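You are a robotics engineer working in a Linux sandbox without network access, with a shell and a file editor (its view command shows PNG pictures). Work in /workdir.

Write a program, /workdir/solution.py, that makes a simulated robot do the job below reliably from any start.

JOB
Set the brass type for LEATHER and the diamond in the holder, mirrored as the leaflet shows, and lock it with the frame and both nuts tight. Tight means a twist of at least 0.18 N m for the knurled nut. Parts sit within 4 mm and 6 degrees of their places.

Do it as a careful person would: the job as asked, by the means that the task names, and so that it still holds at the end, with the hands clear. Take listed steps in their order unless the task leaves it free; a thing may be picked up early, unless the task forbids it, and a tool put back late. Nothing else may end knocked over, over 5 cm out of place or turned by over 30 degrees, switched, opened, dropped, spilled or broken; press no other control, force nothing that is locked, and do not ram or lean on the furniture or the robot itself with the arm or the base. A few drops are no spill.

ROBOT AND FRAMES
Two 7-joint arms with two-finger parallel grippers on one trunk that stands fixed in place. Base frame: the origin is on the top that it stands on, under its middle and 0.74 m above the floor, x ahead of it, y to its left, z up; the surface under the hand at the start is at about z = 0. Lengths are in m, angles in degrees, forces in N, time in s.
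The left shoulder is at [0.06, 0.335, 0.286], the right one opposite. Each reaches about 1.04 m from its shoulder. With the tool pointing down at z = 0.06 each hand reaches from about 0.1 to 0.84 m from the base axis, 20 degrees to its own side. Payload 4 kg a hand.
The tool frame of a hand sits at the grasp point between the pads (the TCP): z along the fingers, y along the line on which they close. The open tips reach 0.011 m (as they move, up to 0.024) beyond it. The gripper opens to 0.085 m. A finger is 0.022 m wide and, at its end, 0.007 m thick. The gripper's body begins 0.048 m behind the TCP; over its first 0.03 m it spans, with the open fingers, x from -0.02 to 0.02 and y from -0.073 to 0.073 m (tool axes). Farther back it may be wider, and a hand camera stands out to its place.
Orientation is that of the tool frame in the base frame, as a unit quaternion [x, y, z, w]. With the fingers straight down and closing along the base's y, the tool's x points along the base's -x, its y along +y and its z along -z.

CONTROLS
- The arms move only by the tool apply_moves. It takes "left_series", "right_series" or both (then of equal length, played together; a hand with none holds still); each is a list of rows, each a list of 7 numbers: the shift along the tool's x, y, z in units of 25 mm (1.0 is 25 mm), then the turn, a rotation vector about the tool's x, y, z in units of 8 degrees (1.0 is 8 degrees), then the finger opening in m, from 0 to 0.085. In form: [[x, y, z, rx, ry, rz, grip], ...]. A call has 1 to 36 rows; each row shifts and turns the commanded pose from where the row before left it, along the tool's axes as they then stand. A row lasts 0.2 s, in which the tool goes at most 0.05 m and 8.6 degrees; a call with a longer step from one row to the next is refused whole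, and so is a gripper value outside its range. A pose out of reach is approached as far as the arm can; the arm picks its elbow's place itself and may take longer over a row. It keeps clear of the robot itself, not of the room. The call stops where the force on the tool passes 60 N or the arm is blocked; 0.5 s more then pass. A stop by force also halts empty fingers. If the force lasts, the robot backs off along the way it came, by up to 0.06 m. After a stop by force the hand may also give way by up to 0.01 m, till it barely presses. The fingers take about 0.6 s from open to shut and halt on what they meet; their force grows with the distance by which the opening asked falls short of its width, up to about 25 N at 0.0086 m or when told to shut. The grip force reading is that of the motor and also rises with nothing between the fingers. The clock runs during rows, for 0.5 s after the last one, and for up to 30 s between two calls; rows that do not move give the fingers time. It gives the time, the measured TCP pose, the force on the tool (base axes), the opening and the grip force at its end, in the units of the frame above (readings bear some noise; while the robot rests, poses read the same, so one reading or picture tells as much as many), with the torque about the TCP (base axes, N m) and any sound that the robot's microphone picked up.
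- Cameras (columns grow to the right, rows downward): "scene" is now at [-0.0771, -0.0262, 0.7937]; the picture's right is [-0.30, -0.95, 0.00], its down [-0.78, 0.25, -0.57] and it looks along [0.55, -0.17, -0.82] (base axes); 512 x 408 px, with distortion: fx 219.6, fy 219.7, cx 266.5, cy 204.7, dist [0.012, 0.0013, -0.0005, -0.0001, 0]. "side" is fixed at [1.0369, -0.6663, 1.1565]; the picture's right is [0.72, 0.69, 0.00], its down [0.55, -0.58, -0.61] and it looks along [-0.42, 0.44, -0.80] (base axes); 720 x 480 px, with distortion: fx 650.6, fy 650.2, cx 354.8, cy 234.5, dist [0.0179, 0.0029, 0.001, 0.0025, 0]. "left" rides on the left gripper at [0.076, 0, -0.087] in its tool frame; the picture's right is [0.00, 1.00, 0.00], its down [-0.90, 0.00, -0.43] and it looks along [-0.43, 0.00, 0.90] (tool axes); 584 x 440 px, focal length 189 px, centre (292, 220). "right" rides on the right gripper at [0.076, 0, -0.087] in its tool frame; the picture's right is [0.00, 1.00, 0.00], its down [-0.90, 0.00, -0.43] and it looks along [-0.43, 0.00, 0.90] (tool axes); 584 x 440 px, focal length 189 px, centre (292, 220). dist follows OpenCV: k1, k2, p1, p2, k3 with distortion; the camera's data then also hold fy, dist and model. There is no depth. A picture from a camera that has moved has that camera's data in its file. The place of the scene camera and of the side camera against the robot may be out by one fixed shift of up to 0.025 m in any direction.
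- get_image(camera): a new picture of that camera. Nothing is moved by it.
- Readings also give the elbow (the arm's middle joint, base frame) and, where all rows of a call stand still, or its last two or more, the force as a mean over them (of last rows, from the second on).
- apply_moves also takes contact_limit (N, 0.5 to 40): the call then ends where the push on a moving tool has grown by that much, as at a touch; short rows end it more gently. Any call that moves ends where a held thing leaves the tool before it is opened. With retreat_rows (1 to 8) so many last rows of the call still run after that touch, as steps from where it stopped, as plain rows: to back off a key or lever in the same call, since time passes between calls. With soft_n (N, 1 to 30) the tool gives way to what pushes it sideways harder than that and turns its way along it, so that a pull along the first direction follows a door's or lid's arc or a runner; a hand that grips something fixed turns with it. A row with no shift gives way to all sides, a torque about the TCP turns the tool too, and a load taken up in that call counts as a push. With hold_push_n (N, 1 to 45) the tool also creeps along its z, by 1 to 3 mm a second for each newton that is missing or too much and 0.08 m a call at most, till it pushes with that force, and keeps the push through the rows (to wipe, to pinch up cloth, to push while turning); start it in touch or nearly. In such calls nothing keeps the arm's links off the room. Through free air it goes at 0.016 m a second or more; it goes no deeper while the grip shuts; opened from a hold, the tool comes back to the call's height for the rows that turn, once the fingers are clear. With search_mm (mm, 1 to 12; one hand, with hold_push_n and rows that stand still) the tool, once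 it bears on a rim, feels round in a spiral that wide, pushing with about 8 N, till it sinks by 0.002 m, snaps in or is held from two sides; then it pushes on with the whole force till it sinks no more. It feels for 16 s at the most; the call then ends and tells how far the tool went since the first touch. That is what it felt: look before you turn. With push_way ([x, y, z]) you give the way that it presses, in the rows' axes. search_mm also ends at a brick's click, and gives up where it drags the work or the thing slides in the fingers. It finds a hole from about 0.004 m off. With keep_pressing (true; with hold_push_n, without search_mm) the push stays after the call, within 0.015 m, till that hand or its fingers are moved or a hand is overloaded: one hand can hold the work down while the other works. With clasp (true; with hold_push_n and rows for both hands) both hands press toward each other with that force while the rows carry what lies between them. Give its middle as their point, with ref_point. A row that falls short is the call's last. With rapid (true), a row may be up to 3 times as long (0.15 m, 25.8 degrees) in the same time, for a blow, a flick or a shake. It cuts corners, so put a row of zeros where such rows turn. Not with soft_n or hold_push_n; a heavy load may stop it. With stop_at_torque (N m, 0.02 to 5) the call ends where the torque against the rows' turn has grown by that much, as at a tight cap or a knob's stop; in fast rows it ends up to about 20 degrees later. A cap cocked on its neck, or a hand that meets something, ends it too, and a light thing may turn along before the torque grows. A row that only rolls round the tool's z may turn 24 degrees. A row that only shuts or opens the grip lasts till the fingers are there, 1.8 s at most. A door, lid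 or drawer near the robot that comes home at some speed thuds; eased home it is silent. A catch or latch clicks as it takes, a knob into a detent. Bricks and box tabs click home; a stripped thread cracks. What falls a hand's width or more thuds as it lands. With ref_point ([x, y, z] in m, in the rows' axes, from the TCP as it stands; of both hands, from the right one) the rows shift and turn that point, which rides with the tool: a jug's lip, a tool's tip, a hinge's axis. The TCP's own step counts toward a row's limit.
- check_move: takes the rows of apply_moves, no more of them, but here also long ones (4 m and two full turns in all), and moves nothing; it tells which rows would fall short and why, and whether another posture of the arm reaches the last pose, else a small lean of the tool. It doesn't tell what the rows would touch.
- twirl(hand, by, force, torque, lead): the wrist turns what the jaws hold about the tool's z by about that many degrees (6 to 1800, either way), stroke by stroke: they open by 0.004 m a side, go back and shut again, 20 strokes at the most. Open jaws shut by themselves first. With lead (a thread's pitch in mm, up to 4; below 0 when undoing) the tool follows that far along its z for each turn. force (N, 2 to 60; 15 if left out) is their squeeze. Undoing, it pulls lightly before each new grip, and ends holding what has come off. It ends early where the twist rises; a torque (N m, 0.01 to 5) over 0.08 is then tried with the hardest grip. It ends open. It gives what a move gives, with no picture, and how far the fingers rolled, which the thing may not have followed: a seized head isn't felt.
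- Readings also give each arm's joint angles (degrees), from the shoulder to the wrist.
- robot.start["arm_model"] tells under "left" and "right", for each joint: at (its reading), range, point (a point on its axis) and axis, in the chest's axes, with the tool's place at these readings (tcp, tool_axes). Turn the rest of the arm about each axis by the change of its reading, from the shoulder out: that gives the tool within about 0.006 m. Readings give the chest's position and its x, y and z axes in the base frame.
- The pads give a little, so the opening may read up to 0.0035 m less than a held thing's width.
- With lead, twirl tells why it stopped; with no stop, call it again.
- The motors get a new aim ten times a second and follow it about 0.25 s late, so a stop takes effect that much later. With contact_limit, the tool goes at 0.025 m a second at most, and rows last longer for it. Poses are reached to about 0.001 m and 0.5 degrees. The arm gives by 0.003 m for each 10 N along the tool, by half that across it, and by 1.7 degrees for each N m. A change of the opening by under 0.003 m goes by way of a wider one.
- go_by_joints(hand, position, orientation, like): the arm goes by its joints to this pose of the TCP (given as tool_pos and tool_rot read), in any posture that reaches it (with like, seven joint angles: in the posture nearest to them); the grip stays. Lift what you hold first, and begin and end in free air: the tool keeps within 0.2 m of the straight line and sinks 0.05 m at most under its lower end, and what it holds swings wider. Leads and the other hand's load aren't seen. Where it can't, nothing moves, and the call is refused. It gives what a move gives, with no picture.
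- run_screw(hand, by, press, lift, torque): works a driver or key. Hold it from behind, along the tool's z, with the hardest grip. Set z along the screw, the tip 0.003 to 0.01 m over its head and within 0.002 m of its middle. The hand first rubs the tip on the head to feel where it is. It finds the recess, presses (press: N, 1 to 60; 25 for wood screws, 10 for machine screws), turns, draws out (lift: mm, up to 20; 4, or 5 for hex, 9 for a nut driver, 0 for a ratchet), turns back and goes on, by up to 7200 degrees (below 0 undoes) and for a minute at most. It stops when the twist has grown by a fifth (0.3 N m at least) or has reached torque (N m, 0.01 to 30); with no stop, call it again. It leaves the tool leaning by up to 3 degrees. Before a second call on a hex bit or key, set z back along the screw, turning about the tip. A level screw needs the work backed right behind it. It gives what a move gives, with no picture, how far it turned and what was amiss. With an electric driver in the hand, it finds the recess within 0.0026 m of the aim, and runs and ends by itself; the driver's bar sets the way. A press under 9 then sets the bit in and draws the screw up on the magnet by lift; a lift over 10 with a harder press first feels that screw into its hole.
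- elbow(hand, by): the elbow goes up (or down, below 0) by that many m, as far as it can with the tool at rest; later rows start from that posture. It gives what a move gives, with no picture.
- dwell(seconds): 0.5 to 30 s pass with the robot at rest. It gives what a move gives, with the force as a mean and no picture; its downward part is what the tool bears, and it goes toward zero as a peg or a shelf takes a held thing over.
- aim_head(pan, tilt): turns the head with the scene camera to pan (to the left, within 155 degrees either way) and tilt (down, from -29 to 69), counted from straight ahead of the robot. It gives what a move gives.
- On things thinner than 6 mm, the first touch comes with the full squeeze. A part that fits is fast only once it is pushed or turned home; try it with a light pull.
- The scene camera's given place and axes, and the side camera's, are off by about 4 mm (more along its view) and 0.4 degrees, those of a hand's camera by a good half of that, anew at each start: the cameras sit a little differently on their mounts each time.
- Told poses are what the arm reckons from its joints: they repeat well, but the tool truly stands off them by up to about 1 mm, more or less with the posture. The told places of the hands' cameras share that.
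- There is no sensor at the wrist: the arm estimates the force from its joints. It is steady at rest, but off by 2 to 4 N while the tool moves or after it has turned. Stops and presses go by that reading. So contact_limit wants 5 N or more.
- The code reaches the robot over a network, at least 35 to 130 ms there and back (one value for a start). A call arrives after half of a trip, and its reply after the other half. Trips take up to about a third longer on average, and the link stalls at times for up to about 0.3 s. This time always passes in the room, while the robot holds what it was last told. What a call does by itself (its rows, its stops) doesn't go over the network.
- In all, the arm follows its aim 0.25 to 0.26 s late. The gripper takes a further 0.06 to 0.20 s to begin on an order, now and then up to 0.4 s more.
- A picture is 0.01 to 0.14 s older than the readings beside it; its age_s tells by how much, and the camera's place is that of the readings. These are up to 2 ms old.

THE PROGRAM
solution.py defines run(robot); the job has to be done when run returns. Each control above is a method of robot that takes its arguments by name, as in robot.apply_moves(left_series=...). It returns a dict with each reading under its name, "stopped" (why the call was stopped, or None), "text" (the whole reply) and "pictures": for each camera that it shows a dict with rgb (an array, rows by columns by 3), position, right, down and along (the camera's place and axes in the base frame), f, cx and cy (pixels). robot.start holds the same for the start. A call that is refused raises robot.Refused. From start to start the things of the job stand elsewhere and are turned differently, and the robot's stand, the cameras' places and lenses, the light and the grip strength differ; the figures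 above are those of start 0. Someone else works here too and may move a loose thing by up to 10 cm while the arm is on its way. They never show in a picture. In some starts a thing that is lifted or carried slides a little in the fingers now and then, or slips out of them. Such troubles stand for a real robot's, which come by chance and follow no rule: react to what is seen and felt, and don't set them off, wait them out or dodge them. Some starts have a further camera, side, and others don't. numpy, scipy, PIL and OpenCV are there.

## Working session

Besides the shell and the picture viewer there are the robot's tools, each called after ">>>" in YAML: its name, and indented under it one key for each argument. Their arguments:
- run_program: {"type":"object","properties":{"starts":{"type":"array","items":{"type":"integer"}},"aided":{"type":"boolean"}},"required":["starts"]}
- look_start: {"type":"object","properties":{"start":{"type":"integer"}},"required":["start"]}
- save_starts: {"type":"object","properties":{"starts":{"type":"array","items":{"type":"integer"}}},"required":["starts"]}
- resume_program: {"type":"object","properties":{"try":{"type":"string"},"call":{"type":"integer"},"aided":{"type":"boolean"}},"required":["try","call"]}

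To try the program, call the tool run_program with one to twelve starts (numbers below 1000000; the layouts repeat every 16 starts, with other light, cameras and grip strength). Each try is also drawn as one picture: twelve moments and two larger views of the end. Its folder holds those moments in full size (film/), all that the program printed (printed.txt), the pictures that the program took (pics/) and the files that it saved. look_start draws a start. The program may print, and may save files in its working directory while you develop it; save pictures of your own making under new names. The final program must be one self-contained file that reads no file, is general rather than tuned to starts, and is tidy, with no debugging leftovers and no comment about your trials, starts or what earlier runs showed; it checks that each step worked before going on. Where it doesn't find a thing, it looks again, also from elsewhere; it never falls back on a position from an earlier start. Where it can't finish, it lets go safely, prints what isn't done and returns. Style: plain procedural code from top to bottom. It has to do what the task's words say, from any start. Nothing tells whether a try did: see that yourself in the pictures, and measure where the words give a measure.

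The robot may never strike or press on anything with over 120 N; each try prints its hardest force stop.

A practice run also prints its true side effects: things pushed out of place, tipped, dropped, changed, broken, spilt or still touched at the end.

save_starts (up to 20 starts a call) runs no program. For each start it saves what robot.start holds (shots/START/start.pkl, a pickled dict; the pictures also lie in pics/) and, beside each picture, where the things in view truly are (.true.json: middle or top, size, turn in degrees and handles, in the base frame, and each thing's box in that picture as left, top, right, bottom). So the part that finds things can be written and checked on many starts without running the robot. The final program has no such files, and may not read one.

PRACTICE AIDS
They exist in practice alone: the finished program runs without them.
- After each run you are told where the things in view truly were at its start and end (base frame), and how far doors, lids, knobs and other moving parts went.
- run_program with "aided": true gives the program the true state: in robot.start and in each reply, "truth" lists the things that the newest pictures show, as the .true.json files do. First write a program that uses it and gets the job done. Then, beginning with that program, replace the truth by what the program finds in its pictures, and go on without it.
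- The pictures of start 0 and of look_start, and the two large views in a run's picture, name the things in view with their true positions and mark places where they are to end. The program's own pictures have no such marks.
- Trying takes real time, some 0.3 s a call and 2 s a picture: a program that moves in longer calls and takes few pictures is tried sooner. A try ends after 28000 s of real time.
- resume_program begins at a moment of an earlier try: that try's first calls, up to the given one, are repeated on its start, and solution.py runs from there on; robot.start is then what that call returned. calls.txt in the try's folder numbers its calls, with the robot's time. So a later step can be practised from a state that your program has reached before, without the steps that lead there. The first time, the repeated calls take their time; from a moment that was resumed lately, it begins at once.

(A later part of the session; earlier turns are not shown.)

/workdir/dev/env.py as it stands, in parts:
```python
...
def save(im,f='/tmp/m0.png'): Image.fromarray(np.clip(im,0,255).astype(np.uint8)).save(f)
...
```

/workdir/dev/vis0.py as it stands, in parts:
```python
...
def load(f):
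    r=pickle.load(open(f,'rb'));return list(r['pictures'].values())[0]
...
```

>>> run_program:
  starts: [165,166,167,168,169,170,171,172,173,174,175,176]

```text
start 165: the program ran to its end; ended at 1409 s after 546 calls; force stops 0; side effects: none; picture: runs/039_start165/film.png
truly, at the start (base frame, m): letter l type middle [0.339, -0.004, 0.008], turned 130.0 degrees; letter e type middle [0.581, -0.159, 0.012], turned -20.0 degrees; letter a type middle [0.1, 0.052, 0.021], turned 150.0 degrees; letter t type middle [0.467, 0.057, 0.012], turned -138.0 degrees; letter h type middle [0.381, 0.063, 0.012], turned -147.0 degrees; letter e type middle [0.159, -0.222, 0.012], turned -117.0 degrees; letter r type middle [0.086, -0.131, 0.012], turned -156.0 degrees; diamond type middle [0.044, -0.088, 0.012], turned 177.0 degrees; locking frame middle [0.744, -0.093, 0.024], turned 99.0 degrees; knurled nut middle [0.591, -0.212, 0.012], turned -88.0 degrees; knurled nut middle [0.868, 0.082, 0.012], turned -102.0 degrees; leaflet middle [0.492, 0.325, 0.133], turned 0.0 degrees; type board middle [0.2, -0.012, 0.005], turned 0.0 degrees; letter n type middle [0.174, -0.074, 0.021], turned -2.0 degrees; letter f type middle [0.122, -0.012, 0.021], turned 5.0 degrees
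truly, at the end (base frame, m): letter l type middle [0.562, -0.042, 0.036], turned 0.0 degrees; letter e type middle [0.474, -0.042, 0.036], turned 0.0 degrees; letter a type middle [0.529, -0.042, 0.036], turned 0.0 degrees; letter t type middle [0.51, -0.042, 0.036], turned 0.0 degrees; letter h type middle [0.492, -0.042, 0.036], turned 180.0 degrees; letter e type middle [0.547, -0.042, 0.036], turned 0.0 degrees; letter r type middle [0.456, -0.042, 0.036], turned 0.0 degrees; diamond type middle [0.439, -0.042, 0.036], turned -180.0 degrees; locking frame middle [0.499, -0.041, 0.035], turned 180.0 degrees; knurled nut middle [0.395, -0.042, 0.048], turned -51.0 degrees; knurled nut middle [0.605, -0.042, 0.048], turned -22.0 degrees
Done: the type is set and locked.

start 166: the program ran to its end; ended at 1257 s after 461 calls; force stops 0; side effects: none; picture: runs/039_start166/film.png
truly, at the start (base frame, m): letter l type middle [0.406, -0.005, 0.012], turned 63.0 degrees; letter e type middle [0.285, -0.256, 0.012], turned 135.0 degrees; letter a type middle [0.297, 0.08, 0.021], turned -132.0 degrees; letter t type middle [-0.041, -0.116, 0.012], turned -23.0 degrees; letter h type middle [0.426, -0.115, 0.012], turned -21.0 degrees; letter e type middle [0.328, -0.327, 0.012], turned 169.0 degrees; letter r type middle [0.495, -0.118, 0.012], turned -28.0 degrees; diamond type middle [0.191, -0.151, 0.012], turned 9.0 degrees; locking frame middle [0.558, -0.512, 0.024], turned 48.0 degrees; knurled nut middle [0.566, -0.304, 0.012], turned 137.0 degrees; knurled nut middle [0.54, -0.176, 0.012], turned -73.0 degrees; leaflet middle [0.673, -0.068, 0.133], turned -50.0 degrees; type board middle [0.217, 0.038, 0.005], turned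 -39.0 degrees
truly, at the end (base frame, m): letter l type middle [0.439, -0.286, 0.036], turned -45.0 degrees; letter e type middle [0.428, -0.275, 0.036], turned -45.0 degrees; letter a type middle [0.415, -0.262, 0.036], turned -45.0 degrees; letter t type middle [0.402, -0.249, 0.036], turned -45.0 degrees; letter h type middle [0.39, -0.236, 0.036], turned -45.0 degrees; letter e type middle [0.377, -0.224, 0.036], turned -45.0 degrees; letter r type middle [0.364, -0.21, 0.036], turned -45.0 degrees; diamond type middle [0.352, -0.199, 0.036], turned -45.0 degrees; locking frame middle [0.395, -0.241, 0.035], turned -45.0 degrees; knurled nut middle [0.32, -0.168, 0.048], turned 147.0 degrees; knurled nut middle [0.469, -0.316, 0.048], turned -129.0 degrees
The letter T slipped out of the fingers.
Done: the type is set and locked.

start 167: the program ran to its end; ended at 1684 s after 688 calls; force stops 0; side effects: none; picture: runs/039_start167/film.png
truly, at the start (base frame, m): letter l type middle [0.237, -0.189, 0.012], turned -169.0 degrees; letter e type middle [0.474, 0.063, 0.012], turned 69.0 degrees; letter a type middle [0.146, 0.123, 0.01], turned -122.0 degrees; letter t type middle [0.5, -0.138, 0.012], turned -80.0 degrees; letter h type middle [0.387, -0.256, 0.012], turned 35.0 degrees; letter e type middle [0.197, 0.034, 0.021], turned -92.0 degrees; letter r type middle [0.316, 0.235, 0.012], turned -40.0 degrees; diamond type middle [0.402, 0.045, 0.012], turned -84.0 degrees; locking frame middle [0.805, -0.077, 0.024], turned 75.0 degrees; knurled nut middle [0.644, 0.099, 0.012], turned -107.0 degrees; knurled nut middle [0.614, -0.142, 0.012], turned -113.0 degrees; leaflet middle [0.577, 0.273, 0.133], turned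 1.0 degrees; type board middle [0.206, 0.004, 0.005], turned -4.0 degrees; letter n type middle [0.175, -0.057, 0.021], turned -6.0 degrees; letter f type middle [0.128, 0.009, 0.021], turned 1.0 degrees
truly, at the end (base frame, m): letter l type middle [0.562, -0.042, 0.036], turned 0.0 degrees; letter e type middle [0.475, -0.042, 0.036], turned 1.0 degrees; letter a type middle [0.529, -0.042, 0.036], turned 0.0 degrees; letter t type middle [0.51, -0.042, 0.036], turned 0.0 degrees; letter h type middle [0.492, -0.042, 0.036], turned 1.0 degrees; letter e type middle [0.547, -0.042, 0.036], turned 0.0 degrees; letter r type middle [0.454, -0.042, 0.036], turned 0.0 degrees; diamond type middle [0.437, -0.042, 0.036], turned 0.0 degrees; locking frame middle [0.499, -0.042, 0.035], turned 0.0 degrees; knurled nut middle [0.605, -0.042, 0.048], turned -140.0 degrees; knurled nut middle [0.395, -0.042, 0.048], turned -134.0 degrees
The letter L slipped out of the fingers.
The letter T slipped out of the fingers.
The letter T slipped out of the fingers.
The letter R slipped out of the fingers.
Done: the type is set and locked.

start 168: the program ran to its end; ended at 1329 s after 488 calls; force stops 0; side effects: none; picture: runs/039_start168/film.png
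truly, at the start (base frame, m): letter l type middle [0.028, -0.183, 0.012], turned 43.0 degrees; letter e type middle [0.257, 0.114, 0.012], turned -46.0 degrees; letter a type middle [0.137, -0.245, 0.012], turned 175.0 degrees; letter t type middle [0.391, -0.104, 0.012], turned 96.0 degrees; letter h type middle [0.096, -0.17, 0.012], turned -75.0 degrees; letter e type middle [0.328, -0.071, 0.012], turned -1.0 degrees; letter r type middle [0.141, 0.121, 0.012], turned -118.0 degrees; diamond type middle [0.202, -0.219, 0.012], turned -76.0 degrees; locking frame middle [0.574, -0.467, 0.024], turned 66.0 degrees; knurled nut middle [0.678, -0.262, 0.012], turned 145.0 degrees; knurled nut middle [0.718, -0.446, 0.021], turned 31.0 degrees; leaflet middle [0.534, 0.032, 0.133], turned -58.0 degrees; frame rest middle [0.611, -0.483, 0.011], turned -24.0 degrees; type board middle [0.204, -0.008, 0.005], turned -45.0 degrees
truly, at the end (base frame, m): letter l type middle [0.439, -0.286, 0.036], turned -45.0 degrees; letter e type middle [0.377, -0.224, 0.036], turned -45.0 degrees; letter a type middle [0.415, -0.262, 0.036], turned -45.0 degrees; letter t type middle [0.402, -0.249, 0.036], turned -45.0 degrees; letter h type middle [0.389, -0.237, 0.036], turned -45.0 degrees; letter e type middle [0.428, -0.275, 0.036], turned -45.0 degrees; letter r type middle [0.363, -0.211, 0.036], turned -45.0 degrees; diamond type middle [0.35, -0.198, 0.036], turned -45.0 degrees; locking frame middle [0.395, -0.242, 0.035], turned -45.0 degrees; knurled nut middle [0.469, -0.316, 0.048], turned 166.0 degrees; knurled nut middle [0.32, -0.168, 0.048], turned 27.0 degrees
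The letter E slipped out of the fingers.
Done: the type is set and locked.

start 169: the program ran to its end; ended at 1407 s after 524 calls; force stops 0; side effects: none; picture: runs/039_start169/film.png
truly, at the start (base frame, m): letter l type middle [0.328, -0.073, 0.008], turned 45.0 degrees; letter e type middle [0.435, 0.052, 0.012], turned -101.0 degrees; letter a type middle [0.193, 0.125, 0.012], turned 55.0 degrees; letter t type middle [0.363, 0.087, 0.012], turned -35.0 degrees; letter h type middle [0.098, -0.132, 0.021], turned 133.0 degrees; letter e type middle [0.381, -0.128, 0.012], turned -125.0 degrees; letter r type middle [0.479, -0.158, 0.012], turned 89.0 degrees; diamond type middle [0.476, 0.104, 0.012], turned 84.0 degrees; locking frame middle [0.805, -0.057, 0.024], turned 80.0 degrees; knurled nut middle [0.696, -0.053, 0.012], turned 95.0 degrees; knurled nut middle [0.886, -0.243, 0.012], turned -39.0 degrees; leaflet middle [0.479, 0.255, 0.133], turned 2.0 degrees
truly, at the end (base frame, m): letter l type middle [0.562, -0.042, 0.036], turned 0.0 degrees; letter e type middle [0.475, -0.042, 0.036], turned 0.0 degrees; letter a type middle [0.529, -0.042, 0.036], turned 0.0 degrees; letter t type middle [0.51, -0.042, 0.036], turned 0.0 degrees; letter h type middle [0.492, -0.043, 0.036], turned 180.0 degrees; letter e type middle [0.547, -0.042, 0.036], turned 0.0 degrees; letter r type middle [0.456, -0.042, 0.036], turned 0.0 degrees; diamond type middle [0.439, -0.042, 0.036], turned 0.0 degrees; locking frame middle [0.501, -0.043, 0.035], turned 0.0 degrees; knurled nut middle [0.395, -0.042, 0.048], turned -108.0 degrees; knurled nut middle [0.605, -0.042, 0.048], turned 166.0 degrees
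Done: the type is set and locked.

start 170: the program ran to its end; ended at 1202 s after 435 calls; force stops 0; side effects: none; picture: runs/039_start170/film.png
truly, at the start (base frame, m): letter l type middle [0.449, 0.161, 0.012], turned -102.0 degrees; letter e type middle [0.745, 0.453, 0.021], turned -67.0 degrees; letter a type middle [0.51, 0.498, 0.012], turned 3.0 degrees; letter t type middle [0.595, 0.238, 0.012], turned 106.0 degrees; letter h type middle [0.533, 0.206, 0.012], turned -87.0 degrees; letter e type middle [0.47, 0.631, 0.012], turned -52.0 degrees; letter r type middle [0.382, 0.431, 0.012], turned 23.0 degrees; diamond type middle [0.305, 0.319, 0.012], turned 43.0 degrees; locking frame middle [0.263, 0.036, 0.024], turned -39.0 degrees; knurled nut middle [0.083, -0.076, 0.012], turned -169.0 degrees; knurled nut middle [0.111, 0.127, 0.012], turned 19.0 degrees; frame rest middle [0.238, 0.005, 0.011], turned -129.0 degrees; letter n type middle [0.63, 0.49, 0.021], turned -133.0 degrees; leaflet middle [0.686, 0.11, 0.133], turned -141.0 degrees; type board middle [0.66, 0.429, 0.005], turned -131.0 degrees; letter f type middle [0.711, 0.488, 0.021], turned -126.0 degrees
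truly, at the end (base frame, m): letter l type middle [0.352, 0.198, 0.036], turned -135.0 degrees; letter e type middle [0.363, 0.209, 0.036], turned -135.0 degrees; letter a type middle [0.376, 0.222, 0.036], turned -135.0 degrees; letter t type middle [0.389, 0.235, 0.036], turned -135.0 degrees; letter h type middle [0.402, 0.248, 0.036], turned -135.0 degrees; letter e type middle [0.414, 0.261, 0.036], turned -135.0 degrees; letter r type middle [0.427, 0.274, 0.036], turned -135.0 degrees; diamond type middle [0.439, 0.286, 0.036], turned 45.0 degrees; locking frame middle [0.394, 0.241, 0.035], turned 45.0 degrees; knurled nut middle [0.469, 0.316, 0.048], turned -131.0 degrees; knurled nut middle [0.32, 0.168, 0.048], turned -22.0 degrees
Done: the type is set and locked.

start 171: the program ran to its end; ended at 1380 s after 529 calls; force stops 0; side effects: none; picture: runs/039_start171/film.png
truly, at the start (base frame, m): letter l type middle [0.583, 0.035, 0.012], turned 88.0 degrees; letter e type middle [0.598, 0.137, 0.012], turned -148.0 degrees; letter a type middle [0.101, 0.11, 0.01], turned -74.0 degrees; letter t type middle [0.356, -0.112, 0.012], turned -81.0 degrees; letter h type middle [0.08, -0.237, 0.012], turned -146.0 degrees; letter e type middle [0.488, 0.132, 0.012], turned 155.0 degrees; letter r type middle [0.266, 0.208, 0.012], turned 24.0 degrees; diamond type middle [0.275, -0.124, 0.006], turned -68.0 degrees; locking frame middle [0.807, -0.006, 0.024], turned 74.0 degrees; knurled nut middle [0.665, 0.136, 0.012], turned -103.0 degrees; knurled nut middle [0.908, -0.061, 0.021], turned -146.0 degrees; leaflet middle [0.57, 0.316, 0.133], turned 3.0 degrees; type board middle [0.194, -0.007, 0.005], turned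 1.0 degrees
truly, at the end (base frame, m): letter l type middle [0.562, -0.042, 0.036], turned 0.0 degrees; letter e type middle [0.474, -0.042, 0.036], turned 0.0 degrees; letter a type middle [0.529, -0.042, 0.036], turned 0.0 degrees; letter t type middle [0.51, -0.042, 0.036], turned 0.0 degrees; letter h type middle [0.492, -0.042, 0.036], turned 180.0 degrees; letter e type middle [0.547, -0.042, 0.036], turned 0.0 degrees; letter r type middle [0.456, -0.042, 0.036], turned 0.0 degrees; diamond type middle [0.439, -0.042, 0.036], turned 180.0 degrees; locking frame middle [0.5, -0.041, 0.035], turned 0.0 degrees; knurled nut middle [0.605, -0.042, 0.048], turned -156.0 degrees; knurled nut middle [0.395, -0.042, 0.048], turned -120.0 degrees
Done: the type is set and locked.

start 172: the program ran to its end; ended at 1261 s after 460 calls; force stops 0; side effects: none; picture: runs/039_start172/film.png
truly, at the start (base frame, m): letter l type middle [0.208, 0.036, 0.021], turned -49.0 degrees; letter e type middle [0.464, -0.126, 0.012], turned -57.0 degrees; letter a type middle [0.486, 0.071, 0.012], turned 35.0 degrees; letter t type middle [0.435, 0.091, 0.012], turned 107.0 degrees; letter h type middle [0.387, 0.079, 0.012], turned -11.0 degrees; letter e type middle [0.194, 0.237, 0.012], turned 179.0 degrees; letter r type middle [0.402, -0.153, 0.012], turned 60.0 degrees; diamond type middle [0.085, -0.232, 0.012], turned -83.0 degrees; locking frame middle [0.796, -0.039, 0.024], turned 64.0 degrees; knurled nut middle [0.629, 0.073, 0.012], turned 111.0 degrees; knurled nut middle [0.939, -0.028, 0.021], turned -129.0 degrees; leaflet middle [0.584, 0.267, 0.133], turned 2.0 degrees; letter n type middle [0.162, -0.092, 0.021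], turned -1.0 degrees; type board middle [0.187, -0.03, 0.005], turned 1.0 degrees; letter f type middle [0.109, -0.031, 0.021], turned 6.0 degrees
truly, at the end (base frame, m): letter l type middle [0.562, -0.042, 0.036], turned 0.0 degrees; letter e type middle [0.474, -0.042, 0.036], turned 0.0 degrees; letter a type middle [0.529, -0.042, 0.036], turned 0.0 degrees; letter t type middle [0.51, -0.043, 0.036], turned 0.0 degrees; letter h type middle [0.492, -0.042, 0.036], turned 0.0 degrees; letter e type middle [0.547, -0.043, 0.036], turned 0.0 degrees; letter r type middle [0.456, -0.042, 0.036], turned 0.0 degrees; diamond type middle [0.439, -0.042, 0.036], turned -180.0 degrees; locking frame middle [0.5, -0.042, 0.035], turned 0.0 degrees; knurled nut middle [0.395, -0.042, 0.048], turned 43.0 degrees; knurled nut middle [0.605, -0.042, 0.048], turned 111.0 degrees
Done: the type is set and locked.

start 173: the program ran to its end; ended at 1067 s after 366 calls; force stops 0; side effects: none; picture: runs/039_start173/film.png
truly, at the start (base frame, m): letter l type middle [0.349, 0.068, 0.012], turned 174.0 degrees; letter e type middle [0.102, 0.071, 0.021], turned 35.0 degrees; letter a type middle [0.226, 0.18, 0.012], turned 106.0 degrees; letter t type middle [0.39, -0.149, 0.012], turned 113.0 degrees; letter h type middle [0.296, 0.066, 0.021], turned -155.0 degrees; letter e type middle [0.414, 0.038, 0.012], turned -50.0 degrees; letter r type middle [0.166, -0.142, 0.012], turned -18.0 degrees; diamond type middle [0.252, -0.176, 0.012], turned -99.0 degrees; locking frame middle [0.758, -0.024, 0.024], turned 88.0 degrees; knurled nut middle [0.486, 0.076, 0.012], turned -6.0 degrees; knurled nut middle [0.625, -0.151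, 0.012], turned -37.0 degrees; leaflet middle [0.48, 0.306, 0.133], turned 2.0 degrees; type board middle [0.2, -0.012, 0.005], turned 0.0 degrees; letter n type middle [0.174, -0.074, 0.021], turned -2.0 degrees
truly, at the end (base frame, m): letter l type middle [0.562, -0.042, 0.036], turned 0.0 degrees; letter e type middle [0.475, -0.042, 0.036], turned 0.0 degrees; letter a type middle [0.529, -0.042, 0.036], turned 0.0 degrees; letter t type middle [0.51, -0.042, 0.036], turned 0.0 degrees; letter h type middle [0.492, -0.042, 0.036], turned -180.0 degrees; letter e type middle [0.547, -0.042, 0.036], turned 0.0 degrees; letter r type middle [0.456, -0.042, 0.036], turned 0.0 degrees; diamond type middle [0.439, -0.042, 0.036], turned -180.0 degrees; locking frame middle [0.499, -0.042, 0.035], turned 0.0 degrees; knurled nut middle [0.395, -0.042, 0.048], turned -50.0 degrees; knurled nut middle [0.605, -0.042, 0.048], turned -40.0 degrees
Done: the type is set and locked.

start 174: the program ran to its end; ended at 1232 s after 468 calls; force stops 0; side effects: none; picture: runs/039_start174/film.png
truly, at the start (base frame, m): letter l type middle [0.21, 0.151, 0.012], turned -32.0 degrees; letter e type middle [0.21, -0.224, 0.012], turned 90.0 degrees; letter a type middle [0.386, 0.101, 0.012], turned -14.0 degrees; letter t type middle [0.367, 0.037, 0.012], turned -1.0 degrees; letter h type middle [0.301, -0.012, 0.021], turned 118.0 degrees; letter e type middle [0.158, 0.017, 0.021], turned -62.0 degrees; letter r type middle [0.507, 0.087, 0.012], turned -63.0 degrees; diamond type middle [0.463, 0.075, 0.012], turned 85.0 degrees; locking frame middle [0.773, 0.04, 0.024], turned 78.0 degrees; knurled nut middle [0.624, -0.182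, 0.012], turned -126.0 degrees; knurled nut middle [0.56, -0.132, 0.012], turned 141.0 degrees; leaflet middle [0.436, 0.291, 0.133], turned 2.0 degrees; letter n type middle [0.174, -0.074, 0.021], turned -2.0 degrees; type board middle [0.2, -0.012, 0.005], turned 0.0 degrees; letter f type middle [0.122, -0.012, 0.021], turned 5.0 degrees
truly, at the end (base frame, m): letter l type middle [0.563, -0.042, 0.036], turned 0.0 degrees; letter e type middle [0.475, -0.042, 0.036], turned 0.0 degrees; letter a type middle [0.529, -0.042, 0.036], turned 0.0 degrees; letter t type middle [0.51, -0.042, 0.036], turned 0.0 degrees; letter h type middle [0.492, -0.042, 0.036], turned -180.0 degrees; letter e type middle [0.547, -0.042, 0.036], turned 0.0 degrees; letter r type middle [0.456, -0.042, 0.036], turned 0.0 degrees; diamond type middle [0.439, -0.042, 0.036], turned 0.0 degrees; locking frame middle [0.501, -0.042, 0.035], turned 0.0 degrees; knurled nut middle [0.605, -0.042, 0.048], turned -127.0 degrees; knurled nut middle [0.395, -0.042, 0.048], turned 122.0 degrees
The letter E slipped out of the fingers.
Done: the type is set and locked.

start 175: the program ran to its end; ended at 1438 s after 537 calls; force stops 0; side effects: none; picture: runs/039_start175/film.png
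truly, at the start (base frame, m): letter l type middle [0.458, -0.037, 0.012], turned 162.0 degrees; letter e type middle [0.41, 0.129, 0.012], turned -113.0 degrees; letter a type middle [0.533, -0.177, 0.012], turned -52.0 degrees; letter t type middle [0.364, -0.339, 0.012], turned -162.0 degrees; letter h type middle [0.153, -0.158, 0.012], turned -65.0 degrees; letter e type middle [0.015, 0.098, 0.012], turned -21.0 degrees; letter r type middle [0.323, 0.063, 0.012], turned 70.0 degrees; diamond type middle [0.359, -0.078, 0.012], turned -143.0 degrees; locking frame middle [0.609, -0.377, 0.024], turned 51.0 degrees; knurled nut middle [0.751, -0.548, 0.012], turned 157.0 degrees; knurled nut middle [0.533, -0.389, 0.021], turned -155.0 degrees; leaflet middle [0.623, -0.011, 0.133], turned -42.0 degrees; frame rest middle [0.641, -0.402, 0.011], turned -39.0 degrees; type board middle [0.204, -0.008, 0.005], turned -45.0 degrees
truly, at the end (base frame, m): letter l type middle [0.439, -0.286, 0.036], turned -45.0 degrees; letter e type middle [0.428, -0.275, 0.036], turned -45.0 degrees; letter a type middle [0.415, -0.262, 0.036], turned -45.0 degrees; letter t type middle [0.402, -0.249, 0.036], turned -45.0 degrees; letter h type middle [0.389, -0.236, 0.036], turned -45.0 degrees; letter e type middle [0.377, -0.223, 0.036], turned -45.0 degrees; letter r type middle [0.364, -0.21, 0.036], turned -45.0 degrees; diamond type middle [0.351, -0.198, 0.036], turned 135.0 degrees; locking frame middle [0.396, -0.242, 0.035], turned 135.0 degrees; knurled nut middle [0.32, -0.168, 0.048], turned -79.0 degrees; knurled nut middle [0.469, -0.316, 0.048], turned -136.0 degrees
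The letter L slipped out of the fingers.
Done: the type is set and locked.

start 176: the program ran to its end; ended at 1147 s after 417 calls; force stops 0; side effects: none; picture: runs/039_start176/film.png
truly, at the start (base frame, m): letter l type middle [0.457, 0.032, 0.012], turned -116.0 degrees; letter e type middle [0.267, -0.296, 0.012], turned -114.0 degrees; letter a type middle [0.164, 0.033, 0.021], turned -6.0 degrees; letter t type middle [0.472, -0.179, 0.012], turned 156.0 degrees; letter h type middle [0.49, -0.122, 0.012], turned -7.0 degrees; letter e type middle [0.228, 0.167, 0.012], turned -50.0 degrees; letter r type middle [0.316, -0.138, 0.012], turned -178.0 degrees; diamond type middle [0.389, 0.099, 0.012], turned 61.0 degrees; locking frame middle [0.806, -0.092, 0.024], turned 98.0 degrees; knurled nut middle [0.665, 0.058, 0.012], turned 111.0 degrees; knurled nut middle [0.903, 0.013, 0.021], turned 6.0 degrees; leaflet middle [0.618, 0.264, 0.133], turned -7.0 degrees; type board middle [0.2, -0.012, 0.005], turned 0.0 degrees; letter n type middle [0.174, -0.074, 0.021], turned -2.0 degrees; letter f type middle [0.122, -0.012, 0.021], turned 5.0 degrees
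truly, at the end (base frame, m): letter l type middle [0.562, -0.042, 0.036], turned 0.0 degrees; letter e type middle [0.547, -0.042, 0.036], turned 0.0 degrees; letter a type middle [0.529, -0.042, 0.036], turned 0.0 degrees; letter t type middle [0.51, -0.042, 0.036], turned 0.0 degrees; letter h type middle [0.492, -0.042, 0.036], turned 0.0 degrees; letter e type middle [0.475, -0.042, 0.036], turned 0.0 degrees; letter r type middle [0.456, -0.042, 0.036], turned 0.0 degrees; diamond type middle [0.439, -0.042, 0.036], turned 0.0 degrees; locking frame middle [0.501, -0.041, 0.035], turned -180.0 degrees; knurled nut middle [0.605, -0.042, 0.048], turned 72.0 degrees; knurled nut middle [0.395, -0.042, 0.048], turned -39.0 degrees
Done: the type is set and locked.
```

```bash
cd /workdir; md5sum solution.py; ls runs/039_start167 runs/039_start167/film | head -40; grep -c slipped runs/039_*/printed.txt; grep -n twirl runs/039_start170/calls.txt | cut -c1-260
```

```text
567fa42fdbd282aa1c617563d95ef549  solution.py
runs/039_start167:
calls.txt
film
film.png
pics
printed.txt
solution.py

runs/039_start167/film:
00_0s.png
01_48s.png
02_99s.png
03_142s.png
04_237s.png
05_334s.png
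06_516s.png
07_714s.png
08_883s.png
09_1035s.png
10_1393s.png
11_1684s.png
runs/039_start165/printed.txt:0
runs/039_start166/printed.txt:1
runs/039_start167/printed.txt:4
runs/039_start168/printed.txt:1
runs/039_start169/printed.txt:0
runs/039_start170/printed.txt:0
runs/039_start171/printed.txt:0
runs/039_start172/printed.txt:0
runs/039_start173/printed.txt:0
runs/039_start174/printed.txt:1
runs/039_start175/printed.txt:1
runs/039_start176/printed.txt:0
396:396 674.0 s twirl
397:397 733.1 s twirl
398:398 790.8 s twirl
399:399 811.7 s twirl
400:400 859.7 s twirl
401:401 871.0 s twirl
402:402 912.0 s twirl
425:425 992.8 s twirl
426:426 1051.8 s twirl
427:427 1110.2 s twirl
428:428 1131.7 s twirl
429:429 1170.0 s twirl
430:430 1182.5 s twirl
431:431 1195.3 s twirl
```

View /workdir/runs/039_start167/film.png

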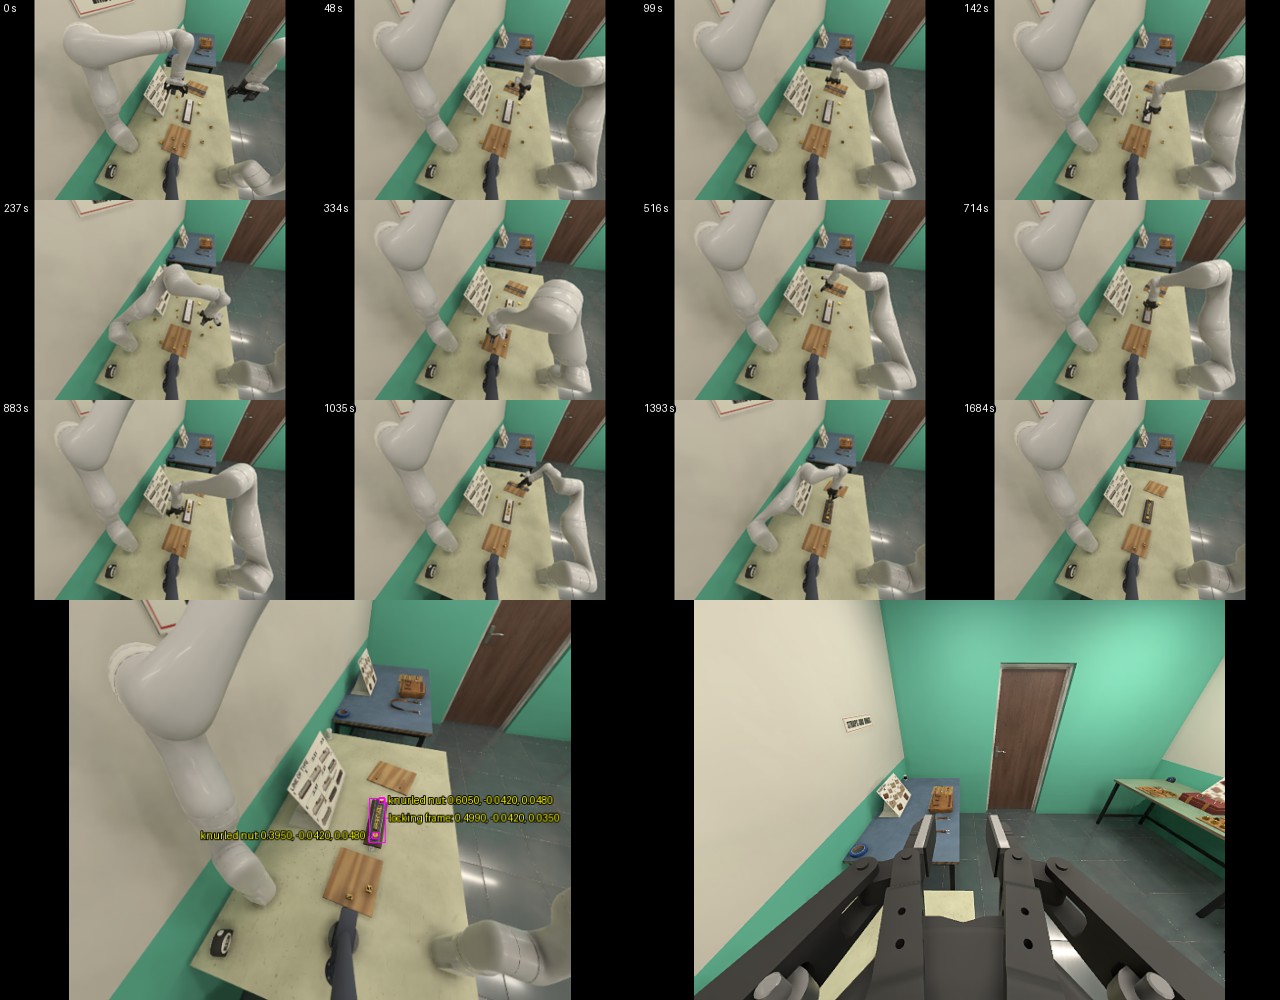

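```bash
cd /workdir; python3 - <<'E'
import glob,json,numpy as np,cv2
from PIL import Image
out=[]
for s,(hx,hy,yaw) in {167:(.5,-.042,0),170:(.395,.242,-135),175:(.395,-.242,-45),174:(.5,-.042,0)}.items():
    best=None
    for f in sorted(glob.glob(f'runs/039_start{s}/pics/*.png'))[-2:]:
        c=json.load(open(f[:-4]+'.json'));R=np.array([c['right'],c['down'],c['along']])
        a=np.radians(yaw);ex=np.array([np.cos(a),np.sin(a),0]);ey=np.array([-np.sin(a),np.cos(a),0])
        u,v=np.meshgrid(np.arange(-.14,.14,.0004),-np.arange(-.04,.04,.0004))
        P=np.array([hx,hy,.047])+u[...,None]*ex+v[...,None]*ey;Q=(P-c['position'])@R.T
        px=(Q[...,:2]/Q[...,2:]*c['f']+[c['cx'],c['cy']]).astype(np.float32)
        im=cv2.remap(np.array(Image.open(f).convert('RGB')),px[...,0],px[...,1],cv2.INTER_CUBIC)
        if best is None: best=im
    out.append(best)
Image.fromarray(np.vstack(out)).save('/tmp/m0.png')
E
```

```text
(no output)
```

View /tmp/m0.png

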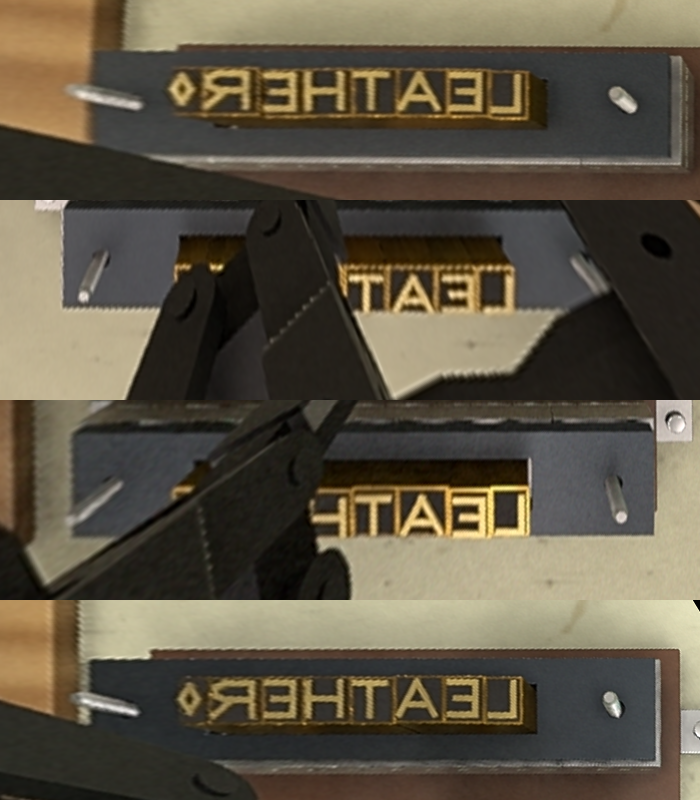

